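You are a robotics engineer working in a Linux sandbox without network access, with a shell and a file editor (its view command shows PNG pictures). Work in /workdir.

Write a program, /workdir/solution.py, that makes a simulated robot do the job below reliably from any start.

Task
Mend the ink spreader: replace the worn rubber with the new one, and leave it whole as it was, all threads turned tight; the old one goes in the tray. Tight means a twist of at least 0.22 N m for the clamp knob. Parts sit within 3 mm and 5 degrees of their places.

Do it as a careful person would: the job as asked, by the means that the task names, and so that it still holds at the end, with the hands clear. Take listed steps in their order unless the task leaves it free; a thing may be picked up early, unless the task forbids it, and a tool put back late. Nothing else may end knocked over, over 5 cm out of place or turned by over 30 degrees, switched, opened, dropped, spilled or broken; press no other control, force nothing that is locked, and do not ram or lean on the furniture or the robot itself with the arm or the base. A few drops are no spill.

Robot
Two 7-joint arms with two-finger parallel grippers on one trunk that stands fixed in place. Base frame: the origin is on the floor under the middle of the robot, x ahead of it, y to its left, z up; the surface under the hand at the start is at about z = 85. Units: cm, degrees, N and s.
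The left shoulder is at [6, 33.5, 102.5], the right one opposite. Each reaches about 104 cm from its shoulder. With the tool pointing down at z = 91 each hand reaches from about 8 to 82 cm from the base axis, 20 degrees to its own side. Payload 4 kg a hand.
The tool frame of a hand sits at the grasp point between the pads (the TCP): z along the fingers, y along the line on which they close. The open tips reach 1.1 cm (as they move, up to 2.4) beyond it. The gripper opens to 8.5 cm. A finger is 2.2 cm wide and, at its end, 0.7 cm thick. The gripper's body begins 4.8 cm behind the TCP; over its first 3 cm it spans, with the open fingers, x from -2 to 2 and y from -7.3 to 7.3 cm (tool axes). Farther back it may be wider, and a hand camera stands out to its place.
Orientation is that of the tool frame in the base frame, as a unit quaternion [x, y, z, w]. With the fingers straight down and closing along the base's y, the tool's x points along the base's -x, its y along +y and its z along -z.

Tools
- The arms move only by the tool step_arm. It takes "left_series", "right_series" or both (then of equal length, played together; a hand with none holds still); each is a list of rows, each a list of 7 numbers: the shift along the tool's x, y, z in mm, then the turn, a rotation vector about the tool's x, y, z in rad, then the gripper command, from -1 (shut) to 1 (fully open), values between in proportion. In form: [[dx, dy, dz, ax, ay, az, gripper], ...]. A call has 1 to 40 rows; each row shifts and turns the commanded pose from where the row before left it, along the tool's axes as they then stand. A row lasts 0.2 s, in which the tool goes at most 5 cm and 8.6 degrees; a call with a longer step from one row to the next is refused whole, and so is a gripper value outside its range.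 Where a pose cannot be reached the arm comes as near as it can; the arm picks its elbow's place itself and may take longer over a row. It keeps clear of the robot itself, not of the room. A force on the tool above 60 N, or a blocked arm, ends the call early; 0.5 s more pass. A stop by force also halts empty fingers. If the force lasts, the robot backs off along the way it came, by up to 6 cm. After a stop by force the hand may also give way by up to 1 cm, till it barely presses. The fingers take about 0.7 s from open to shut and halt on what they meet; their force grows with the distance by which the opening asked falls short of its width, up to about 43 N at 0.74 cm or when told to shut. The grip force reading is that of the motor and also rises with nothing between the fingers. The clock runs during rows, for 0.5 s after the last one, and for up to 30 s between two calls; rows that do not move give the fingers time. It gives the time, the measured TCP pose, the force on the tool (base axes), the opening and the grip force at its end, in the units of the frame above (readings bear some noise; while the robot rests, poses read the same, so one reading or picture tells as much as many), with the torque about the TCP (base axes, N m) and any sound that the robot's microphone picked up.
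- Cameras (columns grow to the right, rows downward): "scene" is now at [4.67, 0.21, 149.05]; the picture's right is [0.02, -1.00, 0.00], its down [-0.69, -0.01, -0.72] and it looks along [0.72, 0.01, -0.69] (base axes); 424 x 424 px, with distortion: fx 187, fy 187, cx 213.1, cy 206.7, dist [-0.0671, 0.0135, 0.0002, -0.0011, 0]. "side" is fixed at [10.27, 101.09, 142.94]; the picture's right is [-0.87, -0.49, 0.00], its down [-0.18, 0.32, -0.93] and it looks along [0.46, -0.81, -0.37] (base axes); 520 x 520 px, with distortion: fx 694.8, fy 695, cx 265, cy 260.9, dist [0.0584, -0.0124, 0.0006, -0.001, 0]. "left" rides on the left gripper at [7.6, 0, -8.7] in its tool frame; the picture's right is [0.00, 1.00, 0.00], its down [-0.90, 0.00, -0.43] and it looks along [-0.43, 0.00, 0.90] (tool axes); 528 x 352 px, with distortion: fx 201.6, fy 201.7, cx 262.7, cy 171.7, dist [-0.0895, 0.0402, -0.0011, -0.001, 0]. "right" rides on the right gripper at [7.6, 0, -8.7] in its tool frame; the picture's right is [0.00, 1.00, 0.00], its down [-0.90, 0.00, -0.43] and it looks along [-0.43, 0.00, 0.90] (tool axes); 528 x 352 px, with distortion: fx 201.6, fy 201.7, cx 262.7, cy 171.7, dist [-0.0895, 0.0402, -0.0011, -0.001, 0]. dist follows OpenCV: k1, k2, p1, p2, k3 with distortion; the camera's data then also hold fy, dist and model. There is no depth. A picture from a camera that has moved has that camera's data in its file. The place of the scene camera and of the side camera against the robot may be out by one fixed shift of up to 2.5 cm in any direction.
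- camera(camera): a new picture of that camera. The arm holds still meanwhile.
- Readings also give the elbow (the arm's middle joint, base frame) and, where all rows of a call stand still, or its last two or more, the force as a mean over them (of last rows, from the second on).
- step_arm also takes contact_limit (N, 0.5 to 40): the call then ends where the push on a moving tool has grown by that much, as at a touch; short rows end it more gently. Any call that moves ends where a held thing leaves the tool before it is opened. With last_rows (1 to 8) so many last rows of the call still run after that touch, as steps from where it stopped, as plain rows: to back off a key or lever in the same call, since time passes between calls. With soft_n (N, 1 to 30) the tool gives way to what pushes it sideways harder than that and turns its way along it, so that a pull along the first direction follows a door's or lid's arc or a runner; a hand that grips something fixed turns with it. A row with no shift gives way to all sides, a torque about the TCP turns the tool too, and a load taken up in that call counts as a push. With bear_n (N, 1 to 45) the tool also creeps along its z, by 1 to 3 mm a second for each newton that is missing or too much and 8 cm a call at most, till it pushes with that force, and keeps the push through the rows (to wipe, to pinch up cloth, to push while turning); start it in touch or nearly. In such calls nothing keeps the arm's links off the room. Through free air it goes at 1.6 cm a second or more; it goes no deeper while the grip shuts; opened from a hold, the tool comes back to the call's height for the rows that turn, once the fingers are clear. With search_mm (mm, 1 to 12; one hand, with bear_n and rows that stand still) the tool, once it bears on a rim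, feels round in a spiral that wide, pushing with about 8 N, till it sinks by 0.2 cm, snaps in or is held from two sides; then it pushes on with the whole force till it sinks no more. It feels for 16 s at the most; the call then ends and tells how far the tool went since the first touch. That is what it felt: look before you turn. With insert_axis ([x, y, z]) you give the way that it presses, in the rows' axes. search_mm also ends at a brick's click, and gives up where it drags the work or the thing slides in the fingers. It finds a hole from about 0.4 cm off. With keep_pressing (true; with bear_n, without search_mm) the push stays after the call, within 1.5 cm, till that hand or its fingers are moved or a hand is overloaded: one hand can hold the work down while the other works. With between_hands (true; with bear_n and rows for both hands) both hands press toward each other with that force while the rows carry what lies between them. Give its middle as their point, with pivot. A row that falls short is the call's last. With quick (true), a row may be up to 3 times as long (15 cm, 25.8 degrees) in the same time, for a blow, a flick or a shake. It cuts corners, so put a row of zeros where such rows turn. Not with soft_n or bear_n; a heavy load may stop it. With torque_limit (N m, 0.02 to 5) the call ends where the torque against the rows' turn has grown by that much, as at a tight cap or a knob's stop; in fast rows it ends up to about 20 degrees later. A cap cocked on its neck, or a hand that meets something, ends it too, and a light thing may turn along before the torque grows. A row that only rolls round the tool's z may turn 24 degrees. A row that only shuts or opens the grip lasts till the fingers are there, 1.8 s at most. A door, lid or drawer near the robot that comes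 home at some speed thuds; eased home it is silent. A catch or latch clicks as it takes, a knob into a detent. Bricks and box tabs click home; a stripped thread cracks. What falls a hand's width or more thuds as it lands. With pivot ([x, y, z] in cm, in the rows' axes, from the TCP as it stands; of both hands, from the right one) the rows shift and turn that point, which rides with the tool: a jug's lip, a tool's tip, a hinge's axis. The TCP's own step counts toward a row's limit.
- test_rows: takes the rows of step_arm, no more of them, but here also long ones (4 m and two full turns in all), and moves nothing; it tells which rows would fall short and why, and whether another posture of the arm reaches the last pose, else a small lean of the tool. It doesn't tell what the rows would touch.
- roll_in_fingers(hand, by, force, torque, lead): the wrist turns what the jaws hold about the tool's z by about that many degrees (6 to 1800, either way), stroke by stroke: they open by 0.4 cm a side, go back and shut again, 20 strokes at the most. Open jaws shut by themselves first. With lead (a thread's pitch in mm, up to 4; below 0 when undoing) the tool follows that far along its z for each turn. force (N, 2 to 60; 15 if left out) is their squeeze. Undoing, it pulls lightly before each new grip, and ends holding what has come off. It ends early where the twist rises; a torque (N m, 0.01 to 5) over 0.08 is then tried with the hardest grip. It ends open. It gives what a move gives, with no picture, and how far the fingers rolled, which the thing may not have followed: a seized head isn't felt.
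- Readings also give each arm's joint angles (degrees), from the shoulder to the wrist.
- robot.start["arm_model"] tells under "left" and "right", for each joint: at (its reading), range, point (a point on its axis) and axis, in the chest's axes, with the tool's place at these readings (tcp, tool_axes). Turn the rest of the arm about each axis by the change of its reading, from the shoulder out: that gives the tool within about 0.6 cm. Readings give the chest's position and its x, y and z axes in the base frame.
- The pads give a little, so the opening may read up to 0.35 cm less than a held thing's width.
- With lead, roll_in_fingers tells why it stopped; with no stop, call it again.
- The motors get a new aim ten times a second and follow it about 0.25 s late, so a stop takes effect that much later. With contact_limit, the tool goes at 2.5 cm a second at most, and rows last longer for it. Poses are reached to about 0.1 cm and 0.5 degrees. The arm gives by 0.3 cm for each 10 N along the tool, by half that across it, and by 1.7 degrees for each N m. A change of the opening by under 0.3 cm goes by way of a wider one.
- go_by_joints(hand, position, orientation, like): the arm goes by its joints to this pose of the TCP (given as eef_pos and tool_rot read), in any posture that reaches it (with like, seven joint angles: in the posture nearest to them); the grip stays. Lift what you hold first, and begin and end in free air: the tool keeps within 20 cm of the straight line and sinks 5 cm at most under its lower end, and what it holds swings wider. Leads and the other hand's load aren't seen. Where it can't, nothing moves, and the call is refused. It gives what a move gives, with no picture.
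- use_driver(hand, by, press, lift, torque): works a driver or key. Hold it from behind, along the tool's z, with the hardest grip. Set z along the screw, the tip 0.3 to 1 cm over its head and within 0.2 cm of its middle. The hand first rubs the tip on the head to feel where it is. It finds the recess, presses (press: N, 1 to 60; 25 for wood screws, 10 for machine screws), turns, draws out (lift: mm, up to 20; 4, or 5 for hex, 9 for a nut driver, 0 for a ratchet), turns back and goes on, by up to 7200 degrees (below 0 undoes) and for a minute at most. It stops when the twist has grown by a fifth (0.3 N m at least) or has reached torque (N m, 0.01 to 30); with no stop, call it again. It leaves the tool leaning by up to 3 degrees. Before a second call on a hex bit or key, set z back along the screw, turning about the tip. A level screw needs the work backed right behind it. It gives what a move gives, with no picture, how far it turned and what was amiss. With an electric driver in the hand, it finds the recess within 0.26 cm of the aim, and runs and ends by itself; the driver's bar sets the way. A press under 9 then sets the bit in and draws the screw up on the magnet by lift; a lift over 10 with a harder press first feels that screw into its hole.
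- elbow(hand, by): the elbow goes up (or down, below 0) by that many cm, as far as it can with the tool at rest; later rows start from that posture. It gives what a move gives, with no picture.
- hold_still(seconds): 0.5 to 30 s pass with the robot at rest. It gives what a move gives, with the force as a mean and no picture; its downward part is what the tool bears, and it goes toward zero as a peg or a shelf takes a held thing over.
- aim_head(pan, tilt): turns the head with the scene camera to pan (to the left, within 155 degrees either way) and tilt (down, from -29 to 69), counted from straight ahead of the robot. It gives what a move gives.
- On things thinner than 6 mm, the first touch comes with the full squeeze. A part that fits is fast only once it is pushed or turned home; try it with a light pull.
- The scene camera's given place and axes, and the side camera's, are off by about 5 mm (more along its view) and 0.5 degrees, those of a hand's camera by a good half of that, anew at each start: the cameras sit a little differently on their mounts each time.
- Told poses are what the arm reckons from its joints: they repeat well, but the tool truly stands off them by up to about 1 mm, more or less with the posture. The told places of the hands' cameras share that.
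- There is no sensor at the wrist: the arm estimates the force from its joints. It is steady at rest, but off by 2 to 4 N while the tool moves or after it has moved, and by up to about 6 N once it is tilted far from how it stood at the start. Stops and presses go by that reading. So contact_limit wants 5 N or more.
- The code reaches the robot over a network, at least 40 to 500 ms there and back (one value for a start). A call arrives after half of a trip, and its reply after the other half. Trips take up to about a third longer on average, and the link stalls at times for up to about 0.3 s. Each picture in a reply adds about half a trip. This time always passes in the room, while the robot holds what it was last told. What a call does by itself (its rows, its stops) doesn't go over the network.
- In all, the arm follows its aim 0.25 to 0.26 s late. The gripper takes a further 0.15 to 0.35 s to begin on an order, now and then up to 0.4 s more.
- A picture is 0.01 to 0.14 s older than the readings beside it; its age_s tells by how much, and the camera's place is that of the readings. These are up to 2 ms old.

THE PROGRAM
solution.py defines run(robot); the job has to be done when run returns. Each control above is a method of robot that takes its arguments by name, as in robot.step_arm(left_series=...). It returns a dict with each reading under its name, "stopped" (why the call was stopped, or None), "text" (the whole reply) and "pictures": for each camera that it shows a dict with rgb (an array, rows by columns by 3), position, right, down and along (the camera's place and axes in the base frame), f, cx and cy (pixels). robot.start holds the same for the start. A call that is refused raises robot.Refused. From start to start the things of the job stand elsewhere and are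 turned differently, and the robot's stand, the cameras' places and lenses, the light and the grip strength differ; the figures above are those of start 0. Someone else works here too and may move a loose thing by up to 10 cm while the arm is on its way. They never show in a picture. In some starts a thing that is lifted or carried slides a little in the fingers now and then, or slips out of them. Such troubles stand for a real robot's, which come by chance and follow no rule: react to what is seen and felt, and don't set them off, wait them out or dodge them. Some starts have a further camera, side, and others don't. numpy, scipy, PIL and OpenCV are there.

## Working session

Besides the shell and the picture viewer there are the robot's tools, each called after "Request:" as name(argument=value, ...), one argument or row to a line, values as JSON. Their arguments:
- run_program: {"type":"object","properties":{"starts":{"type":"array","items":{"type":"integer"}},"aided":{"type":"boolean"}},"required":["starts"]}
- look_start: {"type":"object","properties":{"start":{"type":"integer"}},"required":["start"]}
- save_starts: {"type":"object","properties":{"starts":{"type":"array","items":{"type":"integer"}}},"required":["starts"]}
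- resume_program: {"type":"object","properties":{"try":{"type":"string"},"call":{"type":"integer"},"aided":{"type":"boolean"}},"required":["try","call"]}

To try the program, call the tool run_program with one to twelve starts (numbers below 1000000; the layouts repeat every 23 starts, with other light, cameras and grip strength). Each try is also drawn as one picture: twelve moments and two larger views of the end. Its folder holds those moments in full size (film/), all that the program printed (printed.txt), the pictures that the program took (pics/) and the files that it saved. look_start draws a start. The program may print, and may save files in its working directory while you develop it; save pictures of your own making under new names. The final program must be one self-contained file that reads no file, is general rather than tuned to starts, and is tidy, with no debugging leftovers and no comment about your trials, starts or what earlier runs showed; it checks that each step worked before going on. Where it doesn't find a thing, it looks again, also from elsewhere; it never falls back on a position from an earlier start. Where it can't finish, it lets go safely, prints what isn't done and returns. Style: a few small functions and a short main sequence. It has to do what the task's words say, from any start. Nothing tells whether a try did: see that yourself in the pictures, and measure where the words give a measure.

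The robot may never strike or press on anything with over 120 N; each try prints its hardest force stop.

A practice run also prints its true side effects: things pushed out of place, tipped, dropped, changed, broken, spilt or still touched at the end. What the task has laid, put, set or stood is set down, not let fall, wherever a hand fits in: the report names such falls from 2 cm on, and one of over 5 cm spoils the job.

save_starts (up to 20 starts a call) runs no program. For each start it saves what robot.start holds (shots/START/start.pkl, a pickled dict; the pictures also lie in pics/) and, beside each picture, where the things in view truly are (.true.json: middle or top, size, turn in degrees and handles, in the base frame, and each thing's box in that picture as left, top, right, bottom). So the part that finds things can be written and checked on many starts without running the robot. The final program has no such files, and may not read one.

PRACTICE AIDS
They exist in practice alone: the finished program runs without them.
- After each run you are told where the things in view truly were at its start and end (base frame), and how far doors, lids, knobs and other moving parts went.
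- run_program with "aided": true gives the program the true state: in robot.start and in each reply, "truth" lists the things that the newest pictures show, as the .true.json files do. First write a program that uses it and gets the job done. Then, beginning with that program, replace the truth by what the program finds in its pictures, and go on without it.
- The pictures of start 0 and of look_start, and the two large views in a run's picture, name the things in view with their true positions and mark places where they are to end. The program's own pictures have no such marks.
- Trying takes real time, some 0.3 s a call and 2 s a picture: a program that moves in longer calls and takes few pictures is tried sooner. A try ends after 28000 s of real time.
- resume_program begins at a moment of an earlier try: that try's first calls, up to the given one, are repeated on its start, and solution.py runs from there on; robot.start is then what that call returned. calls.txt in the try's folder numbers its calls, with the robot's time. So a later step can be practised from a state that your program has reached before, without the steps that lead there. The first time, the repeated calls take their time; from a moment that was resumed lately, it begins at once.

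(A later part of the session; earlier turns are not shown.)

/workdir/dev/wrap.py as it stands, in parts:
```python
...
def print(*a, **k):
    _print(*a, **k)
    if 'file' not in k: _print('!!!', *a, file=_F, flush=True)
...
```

View /workdir/dev/sheet_all.png

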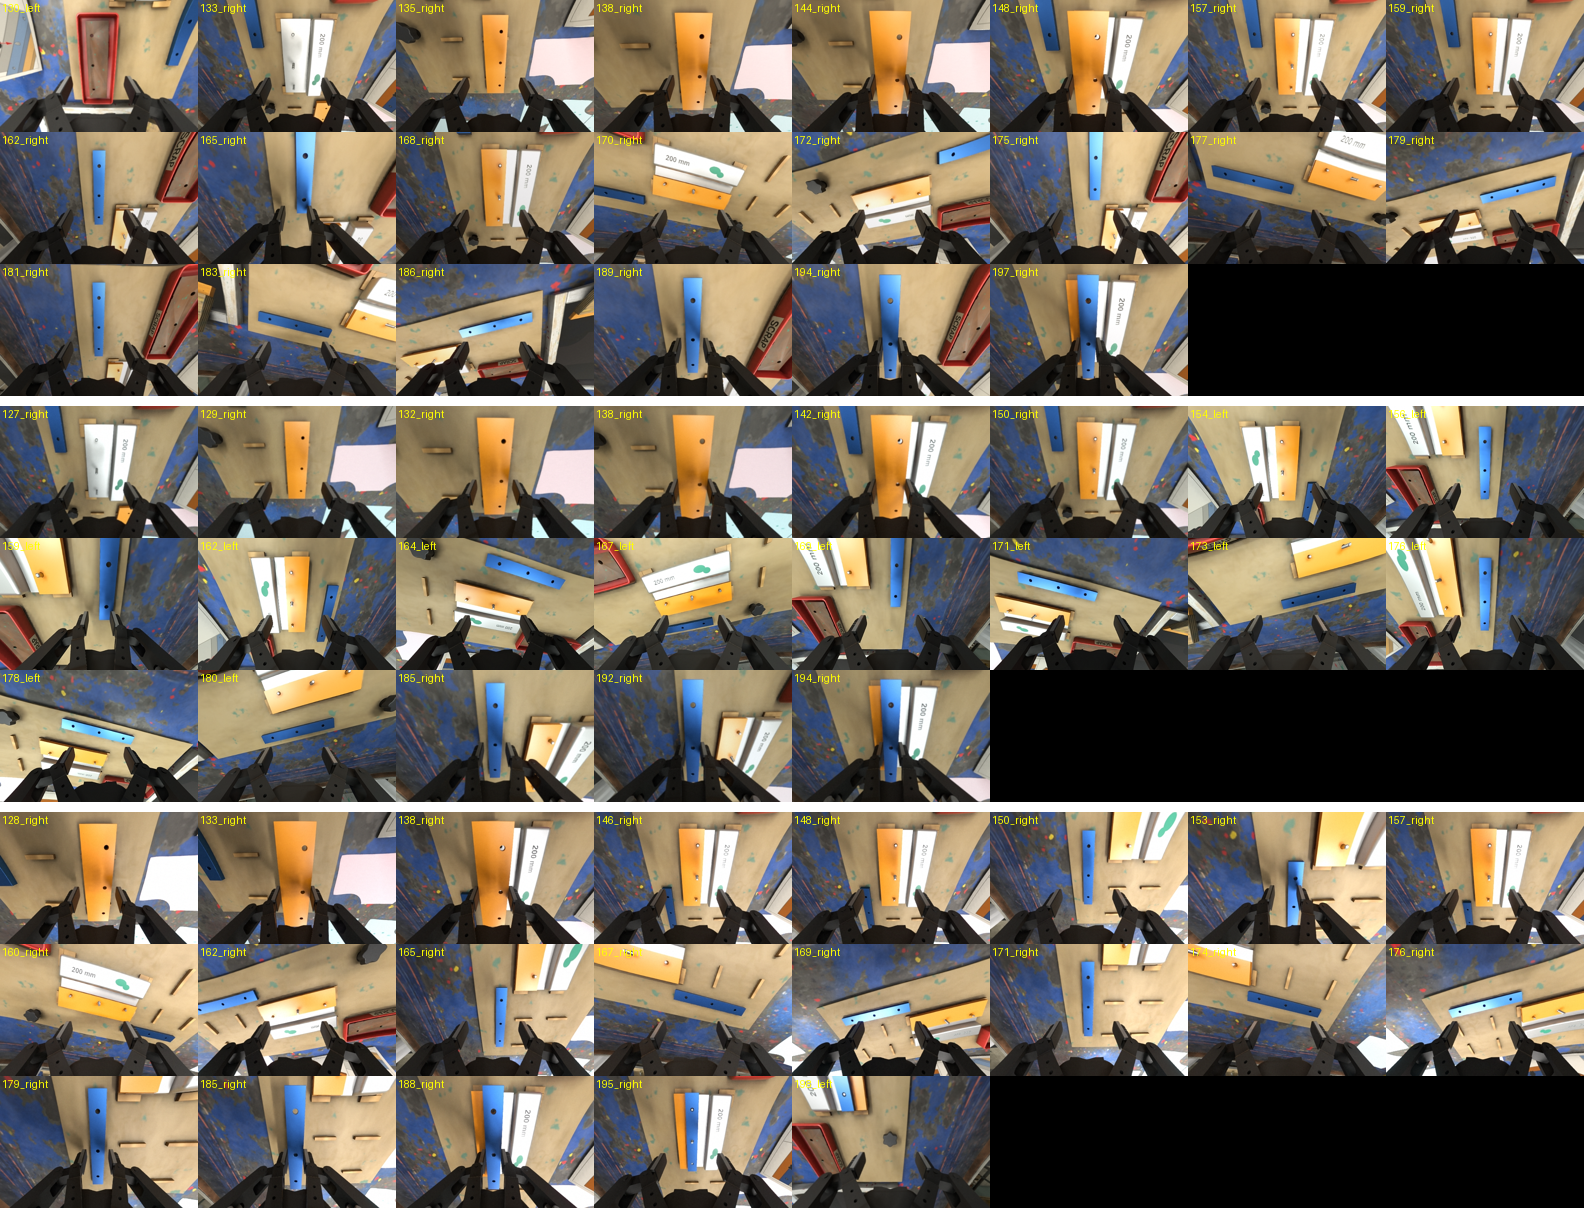

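```bash
cd /workdir; tail -9 runs/028_start210/calls.txt; cat > solution.py <<'E'
def run(robot):
    def knob(r):
        return [t for t in r.get('truth', []) if 'knob' in str(t)][:1]
    print(robot.start['text'][:900])
    print('before', knob(robot.camera(camera='right')))
    for torque in (0.25, 0.25):
        r = robot.roll_in_fingers(hand='right', by=90, lead=1.0, force=30, torque=torque)
        print(torque, r['stopped'], r['fingers rolled'], knob(robot.camera(camera='right')))
E
```

```text
219 797.9 s roll_in_fingers
220 840.3 s roll_in_fingers
221 853.4 s roll_in_fingers
222 855.0 s step_arm
223 859.4 s step_arm
224 862.5 s step_arm
225 864.0 s step_arm
226 865.1 s step_arm
227 869.3 s step_arm
```

Request:
resume_program(
  try="028_start210",
  call=221,
  aided=true,
)

```text
start 210: the program ran to its end; ended at 880 s after 5 calls; force stops 0; side effects: none; picture: runs/029_start210/film.png
truly, at the start (base frame, cm): new rubber middle [72.0, -28.0, 87.4], turned -90.0 degrees; clamp bar middle [62.0, -4.0, 88.4], turned -90.0 degrees; clamp knob middle [62.0, -4.0, 90.2], turned -90.0 degrees; worn rubber middle [60.8, -4.0, 87.4], turned -90.0 degrees; tray top [73.5, 20.0, 86.6], turned -90.0 degrees; spreader holder middle [64.7, -4.0, 87.9], turned -90.0 degrees; tray middle [73.5, 20.0, 87.4], turned -90.0 degrees; spreader parts board middle [65.0, -4.0, 86.0], turned -90.0 degrees; small squeegee middle [53.7, 52.0, 88.4], turned -90.0 degrees
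truly, at the end (base frame, cm): new rubber middle [60.8, -4.0, 87.4], turned -90.0 degrees; clamp bar middle [62.0, -4.1, 88.4], turned -90.0 degrees; clamp knob middle [62.0, -4.0, 90.2], turned -118.0 degrees; worn rubber middle [73.4, 20.1, 87.0], turned -90.0 degrees; tray top [73.5, 20.0, 86.6], turned -90.0 degrees; spreader holder middle [64.7, -4.0, 87.9], turned -90.0 degrees; spreader parts board middle [65.0, -4.0, 86.0], turned -90.0 degrees; small squeegee middle [53.7, 52.0, 88.4], turned -90.0 degrees; tray middle [73.5, 20.0, 87.4], turned -90.0 degrees; sample screen middle [72.5, 52.0, 86.3], turned -90.0 degrees; spreader leaflet middle [97.8, 3.3, 98.3], turned -84.0 degrees; fabric panel middle [97.0, -29.2, 85.0], its own corners [[82.7, -33.9, 85.0], [111.6, -32.9, 85.0], [111.2, -21.9, 85.0], [82.3, -22.9, 85.0]], 100% lying open
t: 853.4
left_eef_pos: [46.01, 45.0, 104.91]
left_tool_rot: [-0.707, 0.707, 0.0, -0.001]
left_contact_force: [-0.1, 1.9, -0.4]
left_mean force: [-0.21, 1.75, -0.47]
left_moment: [-0.15, 0.16, 0.05]
left_opening: 8.51
left_finger_force: 0.0
left_joint angles: [-54.0, 24.0, -55.1, 86.4, 19.7, 80.1, 87.8]
left_elbow: [15.1, 46.91, 141.1]
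right_eef_pos: [61.91, -3.99, 92.26]
right_tool_rot: [0.899, -0.438, -0.001, 0.0]
right_contact_force: [0.4, -1.0, 1.0]
right_mean force: [0.15, -0.8, 1.15]
right_moment: [0.34, 0.19, -0.12]
right_opening: 4.76
right_finger_force: 0.1
right_joint angles: [31.5, 49.9, 10.9, 52.0, -8.7, 78.7, -74.8]
right_elbow: [33.79, -16.59, 129.5]
chest position: [0.0, -0.02, 102.49]
chest axes: [[1.0, 0.0, 0.0], [0.0, 1.0, 0.0], [0.0, 0.0, 1.0]]
head pan, tilt: [-6.1, 43.1]
fingers rolled: 1.0
strokes: 2
stopped: the twist at the wrist rose to the torque asked for
before [{'name': 'clamp knob', 'centre': [62.0, -4.1, 90.2], 'size': [3.7, 3.2, 2.6], 'yaw': -113.0, 'tilt': 0, 'foot_top_z': [88.9, 91.5]}]
0.25 the twist at the wrist rose to the torque asked for 1.0 [{'name': 'clamp knob', 'centre': [62.0, -4.0, 90.2], 'size': [3.7, 3.2, 2.6], 'yaw': -116.0, 'tilt': 0, 'foot_top_z': [88.9, 91.5]}]
0.25 the twist at the wrist rose to the torque asked for 0.0 [{'name': 'clamp knob', 'centre': [62.0, -4.0, 90.2], 'size': [3.7, 3.2, 2.6], 'yaw': -118.0, 'tilt': 0, 'foot_top_z': [88.9, 91.5]}]
```

```bash
cd /workdir; cp dev/sol.py solution.py; cmp solution.py runs/028_start210/solution.py && echo "restored: identical to the tried program"; grep -n -i -E "truth|open\(|pickle|imwrite|start [0-9]|debug|TODO" solution.py; python3 -m py_compile solution.py && echo compiles
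```

```text
restored: identical to the tried program
compiles
```

```bash
cd /workdir; cmp solution.py dev/sol.py && echo same; grep -n roll_in runs/028_start210/calls.txt | head -3; cat > dev/windup.py <<'E'
def run(robot):
    def knob():
        r = robot.camera(camera='right')
        return [(t['yaw'], t['centre'][2]) for t in r.get('truth', []) if 'knob' in t['name']][:1]
    def roll(by, torque, force=30):
        r = robot.roll_in_fingers(hand='right', by=by, lead=1.0 if by > 0 else -1.0, force=force, torque=torque)
        print('by', by, 'ask', torque, '|', (r['stopped'] or '')[:40], '| rolled', r['fingers rolled'], knob())
    print('before', knob())
    for _ in range(2):
        roll(-100, 1.2)
        for torque in (0.05, 0.12, 0.22, 0.22, 0.4, 0.4):
            roll(200, torque)
E
cp dev/windup.py solution.py
```

```text
same
49:49 177.9 s roll_in_fingers
50:50 251.5 s roll_in_fingers
51:51 322.7 s roll_in_fingers
```

Request:
resume_program(
  try="028_start210",
  call=221,
  aided=true,
)

```text
start 210: the program ran to its end; ended at 1038 s after 29 calls; force stops 0; side effects: none; picture: runs/030_start210/film.png
truly, at the start (base frame, cm): new rubber middle [72.0, -28.0, 87.4], turned -90.0 degrees; clamp bar middle [62.0, -4.0, 88.4], turned -90.0 degrees; clamp knob middle [62.0, -4.0, 90.2], turned -90.0 degrees; worn rubber middle [60.8, -4.0, 87.4], turned -90.0 degrees; tray top [73.5, 20.0, 86.6], turned -90.0 degrees; spreader holder middle [64.7, -4.0, 87.9], turned -90.0 degrees; tray middle [73.5, 20.0, 87.4], turned -90.0 degrees; spreader parts board middle [65.0, -4.0, 86.0], turned -90.0 degrees; small squeegee middle [53.7, 52.0, 88.4], turned -90.0 degrees
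truly, at the end (base frame, cm): new rubber middle [60.8, -4.0, 87.4], turned -90.0 degrees; clamp bar middle [62.0, -4.0, 88.4], turned -90.0 degrees; clamp knob middle [62.0, -4.0, 90.2], turned -116.0 degrees; worn rubber middle [73.4, 20.1, 87.0], turned -90.0 degrees; tray top [73.5, 20.0, 86.6], turned -90.0 degrees; spreader holder middle [64.7, -4.0, 87.9], turned -90.0 degrees; spreader parts board middle [65.0, -4.0, 86.0], turned -90.0 degrees; small squeegee middle [53.7, 52.0, 88.4], turned -90.0 degrees; tray middle [73.5, 20.0, 87.4], turned -90.0 degrees; sample screen middle [72.5, 52.0, 86.3], turned -90.0 degrees; spreader leaflet middle [97.8, 3.3, 98.3], turned -84.0 degrees; fabric panel middle [97.0, -29.2, 85.0], its own corners [[82.7, -33.9, 85.0], [111.6, -32.9, 85.0], [111.2, -21.9, 85.0], [82.3, -22.9, 85.0]], 100% lying open
before [(-113.0, 90.2)]
by -100 ask 1.2 |  | rolled -100.0 [(-13.0, 90.2)]
by 200 ask 0.05 | the twist at the wrist rose to the torqu | rolled 42.0 [(-66.0, 90.2)]
by 200 ask 0.12 | the twist at the wrist rose to the torqu | rolled 2.0 [(-74.0, 90.2)]
by 200 ask 0.22 | the twist at the wrist rose to the torqu | rolled 2.0 [(-87.0, 90.2)]
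by 200 ask 0.22 | the twist at the wrist rose to the torqu | rolled 2.0 [(-90.0, 90.2)]
by 200 ask 0.4 | the twist at the wrist rose to the torqu | rolled 11.0 [(-108.0, 90.2)]
by 200 ask 0.4 | the twist at the wrist rose to the torqu | rolled 2.0 [(-112.0, 90.2)]
by -100 ask 1.2 |  | rolled -100.0 [(-12.0, 90.2)]
by 200 ask 0.05 | the twist at the wrist rose to the torqu | rolled 42.0 [(-58.0, 90.2)]
by 200 ask 0.12 | the twist at the wrist rose to the torqu | rolled 2.0 [(-74.0, 90.2)]
by 200 ask 0.22 | the twist at the wrist rose to the torqu | rolled 2.0 [(-88.0, 90.2)]
by 200 ask 0.22 | the twist at the wrist rose to the torqu | rolled 1.0 [(-104.0, 90.2)]
by 200 ask 0.4 | the twist at the wrist rose to the torqu | rolled 1.0 [(-113.0, 90.2)]
by 200 ask 0.4 | the twist at the wrist rose to the torqu | rolled 1.0 [(-116.0, 90.2)]
```

```bash
cd /workdir; cp dev/sol.py solution.py; sed -n 58,70p runs/028_start210/calls.txt
```

```text
58 347.8 s step_arm
59 349.8 s step_arm
60 351.4 s step_arm
61 351.7 s camera
62 353.9 s step_arm
63 354.2 s camera
64 356.1 s step_arm
65 358.6 s step_arm
66 358.9 s camera
67 360.1 s step_arm
68 362.1 s step_arm
69 363.6 s step_arm
70 365.6 s step_arm
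```

```bash
cd /workdir; cp dev/windup.py solution.py
```

```text
(no output)
```

Request:
resume_program(
  try="028_start210",
  call=48,
  aided=true,
)

```text
start 210: the program ran to its end; ended at 292 s after 29 calls; force stops 0; side effects: none; picture: runs/031_start210/film.png
truly, at the start (base frame, cm): new rubber middle [72.0, -28.0, 87.4], turned -90.0 degrees; clamp bar middle [62.0, -4.0, 88.4], turned -90.0 degrees; clamp knob middle [62.0, -4.0, 90.2], turned -90.0 degrees; worn rubber middle [60.8, -4.0, 87.4], turned -90.0 degrees; tray top [73.5, 20.0, 86.6], turned -90.0 degrees; spreader holder middle [64.7, -4.0, 87.9], turned -90.0 degrees; tray middle [73.5, 20.0, 87.4], turned -90.0 degrees; spreader parts board middle [65.0, -4.0, 86.0], turned -90.0 degrees; small squeegee middle [53.7, 52.0, 88.4], turned -90.0 degrees
truly, at the end (base frame, cm): new rubber middle [72.0, -28.0, 87.4], turned -90.0 degrees; clamp bar middle [62.0, -4.0, 88.4], turned -90.0 degrees; clamp knob middle [62.0, -4.0, 90.2], turned -137.0 degrees; worn rubber middle [60.8, -4.1, 87.4], turned -90.0 degrees; tray top [73.5, 20.0, 86.6], turned -90.0 degrees; spreader holder middle [64.7, -4.0, 87.9], turned -90.0 degrees; spreader parts board middle [65.0, -4.0, 86.0], turned -90.0 degrees; small squeegee middle [53.7, 52.0, 88.4], turned -90.0 degrees; tray middle [73.5, 20.0, 87.4], turned -90.0 degrees; sample screen middle [72.5, 52.0, 86.3], turned -90.0 degrees; spreader leaflet middle [97.8, 3.3, 98.3], turned -84.0 degrees; fabric panel middle [97.0, -29.2, 85.0], its own corners [[82.7, -33.9, 85.0], [111.6, -32.9, 85.0], [111.2, -21.9, 85.0], [82.3, -22.9, 85.0]], 100% lying open
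before [(-90.0, 90.2)]
by -100 ask 1.2 |  | rolled -100.0 [(10.0, 90.2)]
by 200 ask 0.05 | the twist at the wrist rose to the torqu | rolled 71.0 [(-80.0, 90.2)]
by 200 ask 0.12 | the twist at the wrist rose to the torqu | rolled 2.0 [(-88.0, 90.2)]
by 200 ask 0.22 | the twist at the wrist rose to the torqu | rolled 2.0 [(-102.0, 90.2)]
by 200 ask 0.22 | the twist at the wrist rose to the torqu | rolled 2.0 [(-105.0, 90.2)]
by 200 ask 0.4 | the twist at the wrist rose to the torqu | rolled 2.0 [(-116.0, 90.2)]
by 200 ask 0.4 | the twist at the wrist rose to the torqu | rolled 1.0 [(-118.0, 90.2)]
by -100 ask 1.2 |  | rolled -100.0 [(-18.0, 90.2)]
by 200 ask 0.05 | the twist at the wrist rose to the torqu | rolled 42.0 [(-73.0, 90.2)]
by 200 ask 0.12 | the twist at the wrist rose to the torqu | rolled 2.0 [(-92.0, 90.2)]
by 200 ask 0.22 | the twist at the wrist rose to the torqu | rolled 8.0 [(-112.0, 90.2)]
by 200 ask 0.22 | the twist at the wrist rose to the torqu | rolled 0.0 [(-122.0, 90.2)]
by 200 ask 0.4 | the twist at the wrist rose to the torqu | rolled 1.0 [(-134.0, 90.2)]
by 200 ask 0.4 | the twist at the wrist rose to the torqu | rolled 1.0 [(-137.0, 90.2)]
```

```bash
cd /workdir; cp dev/sol.py solution.py; cmp solution.py runs/028_start210/solution.py && echo restored
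```

```text
restored
```

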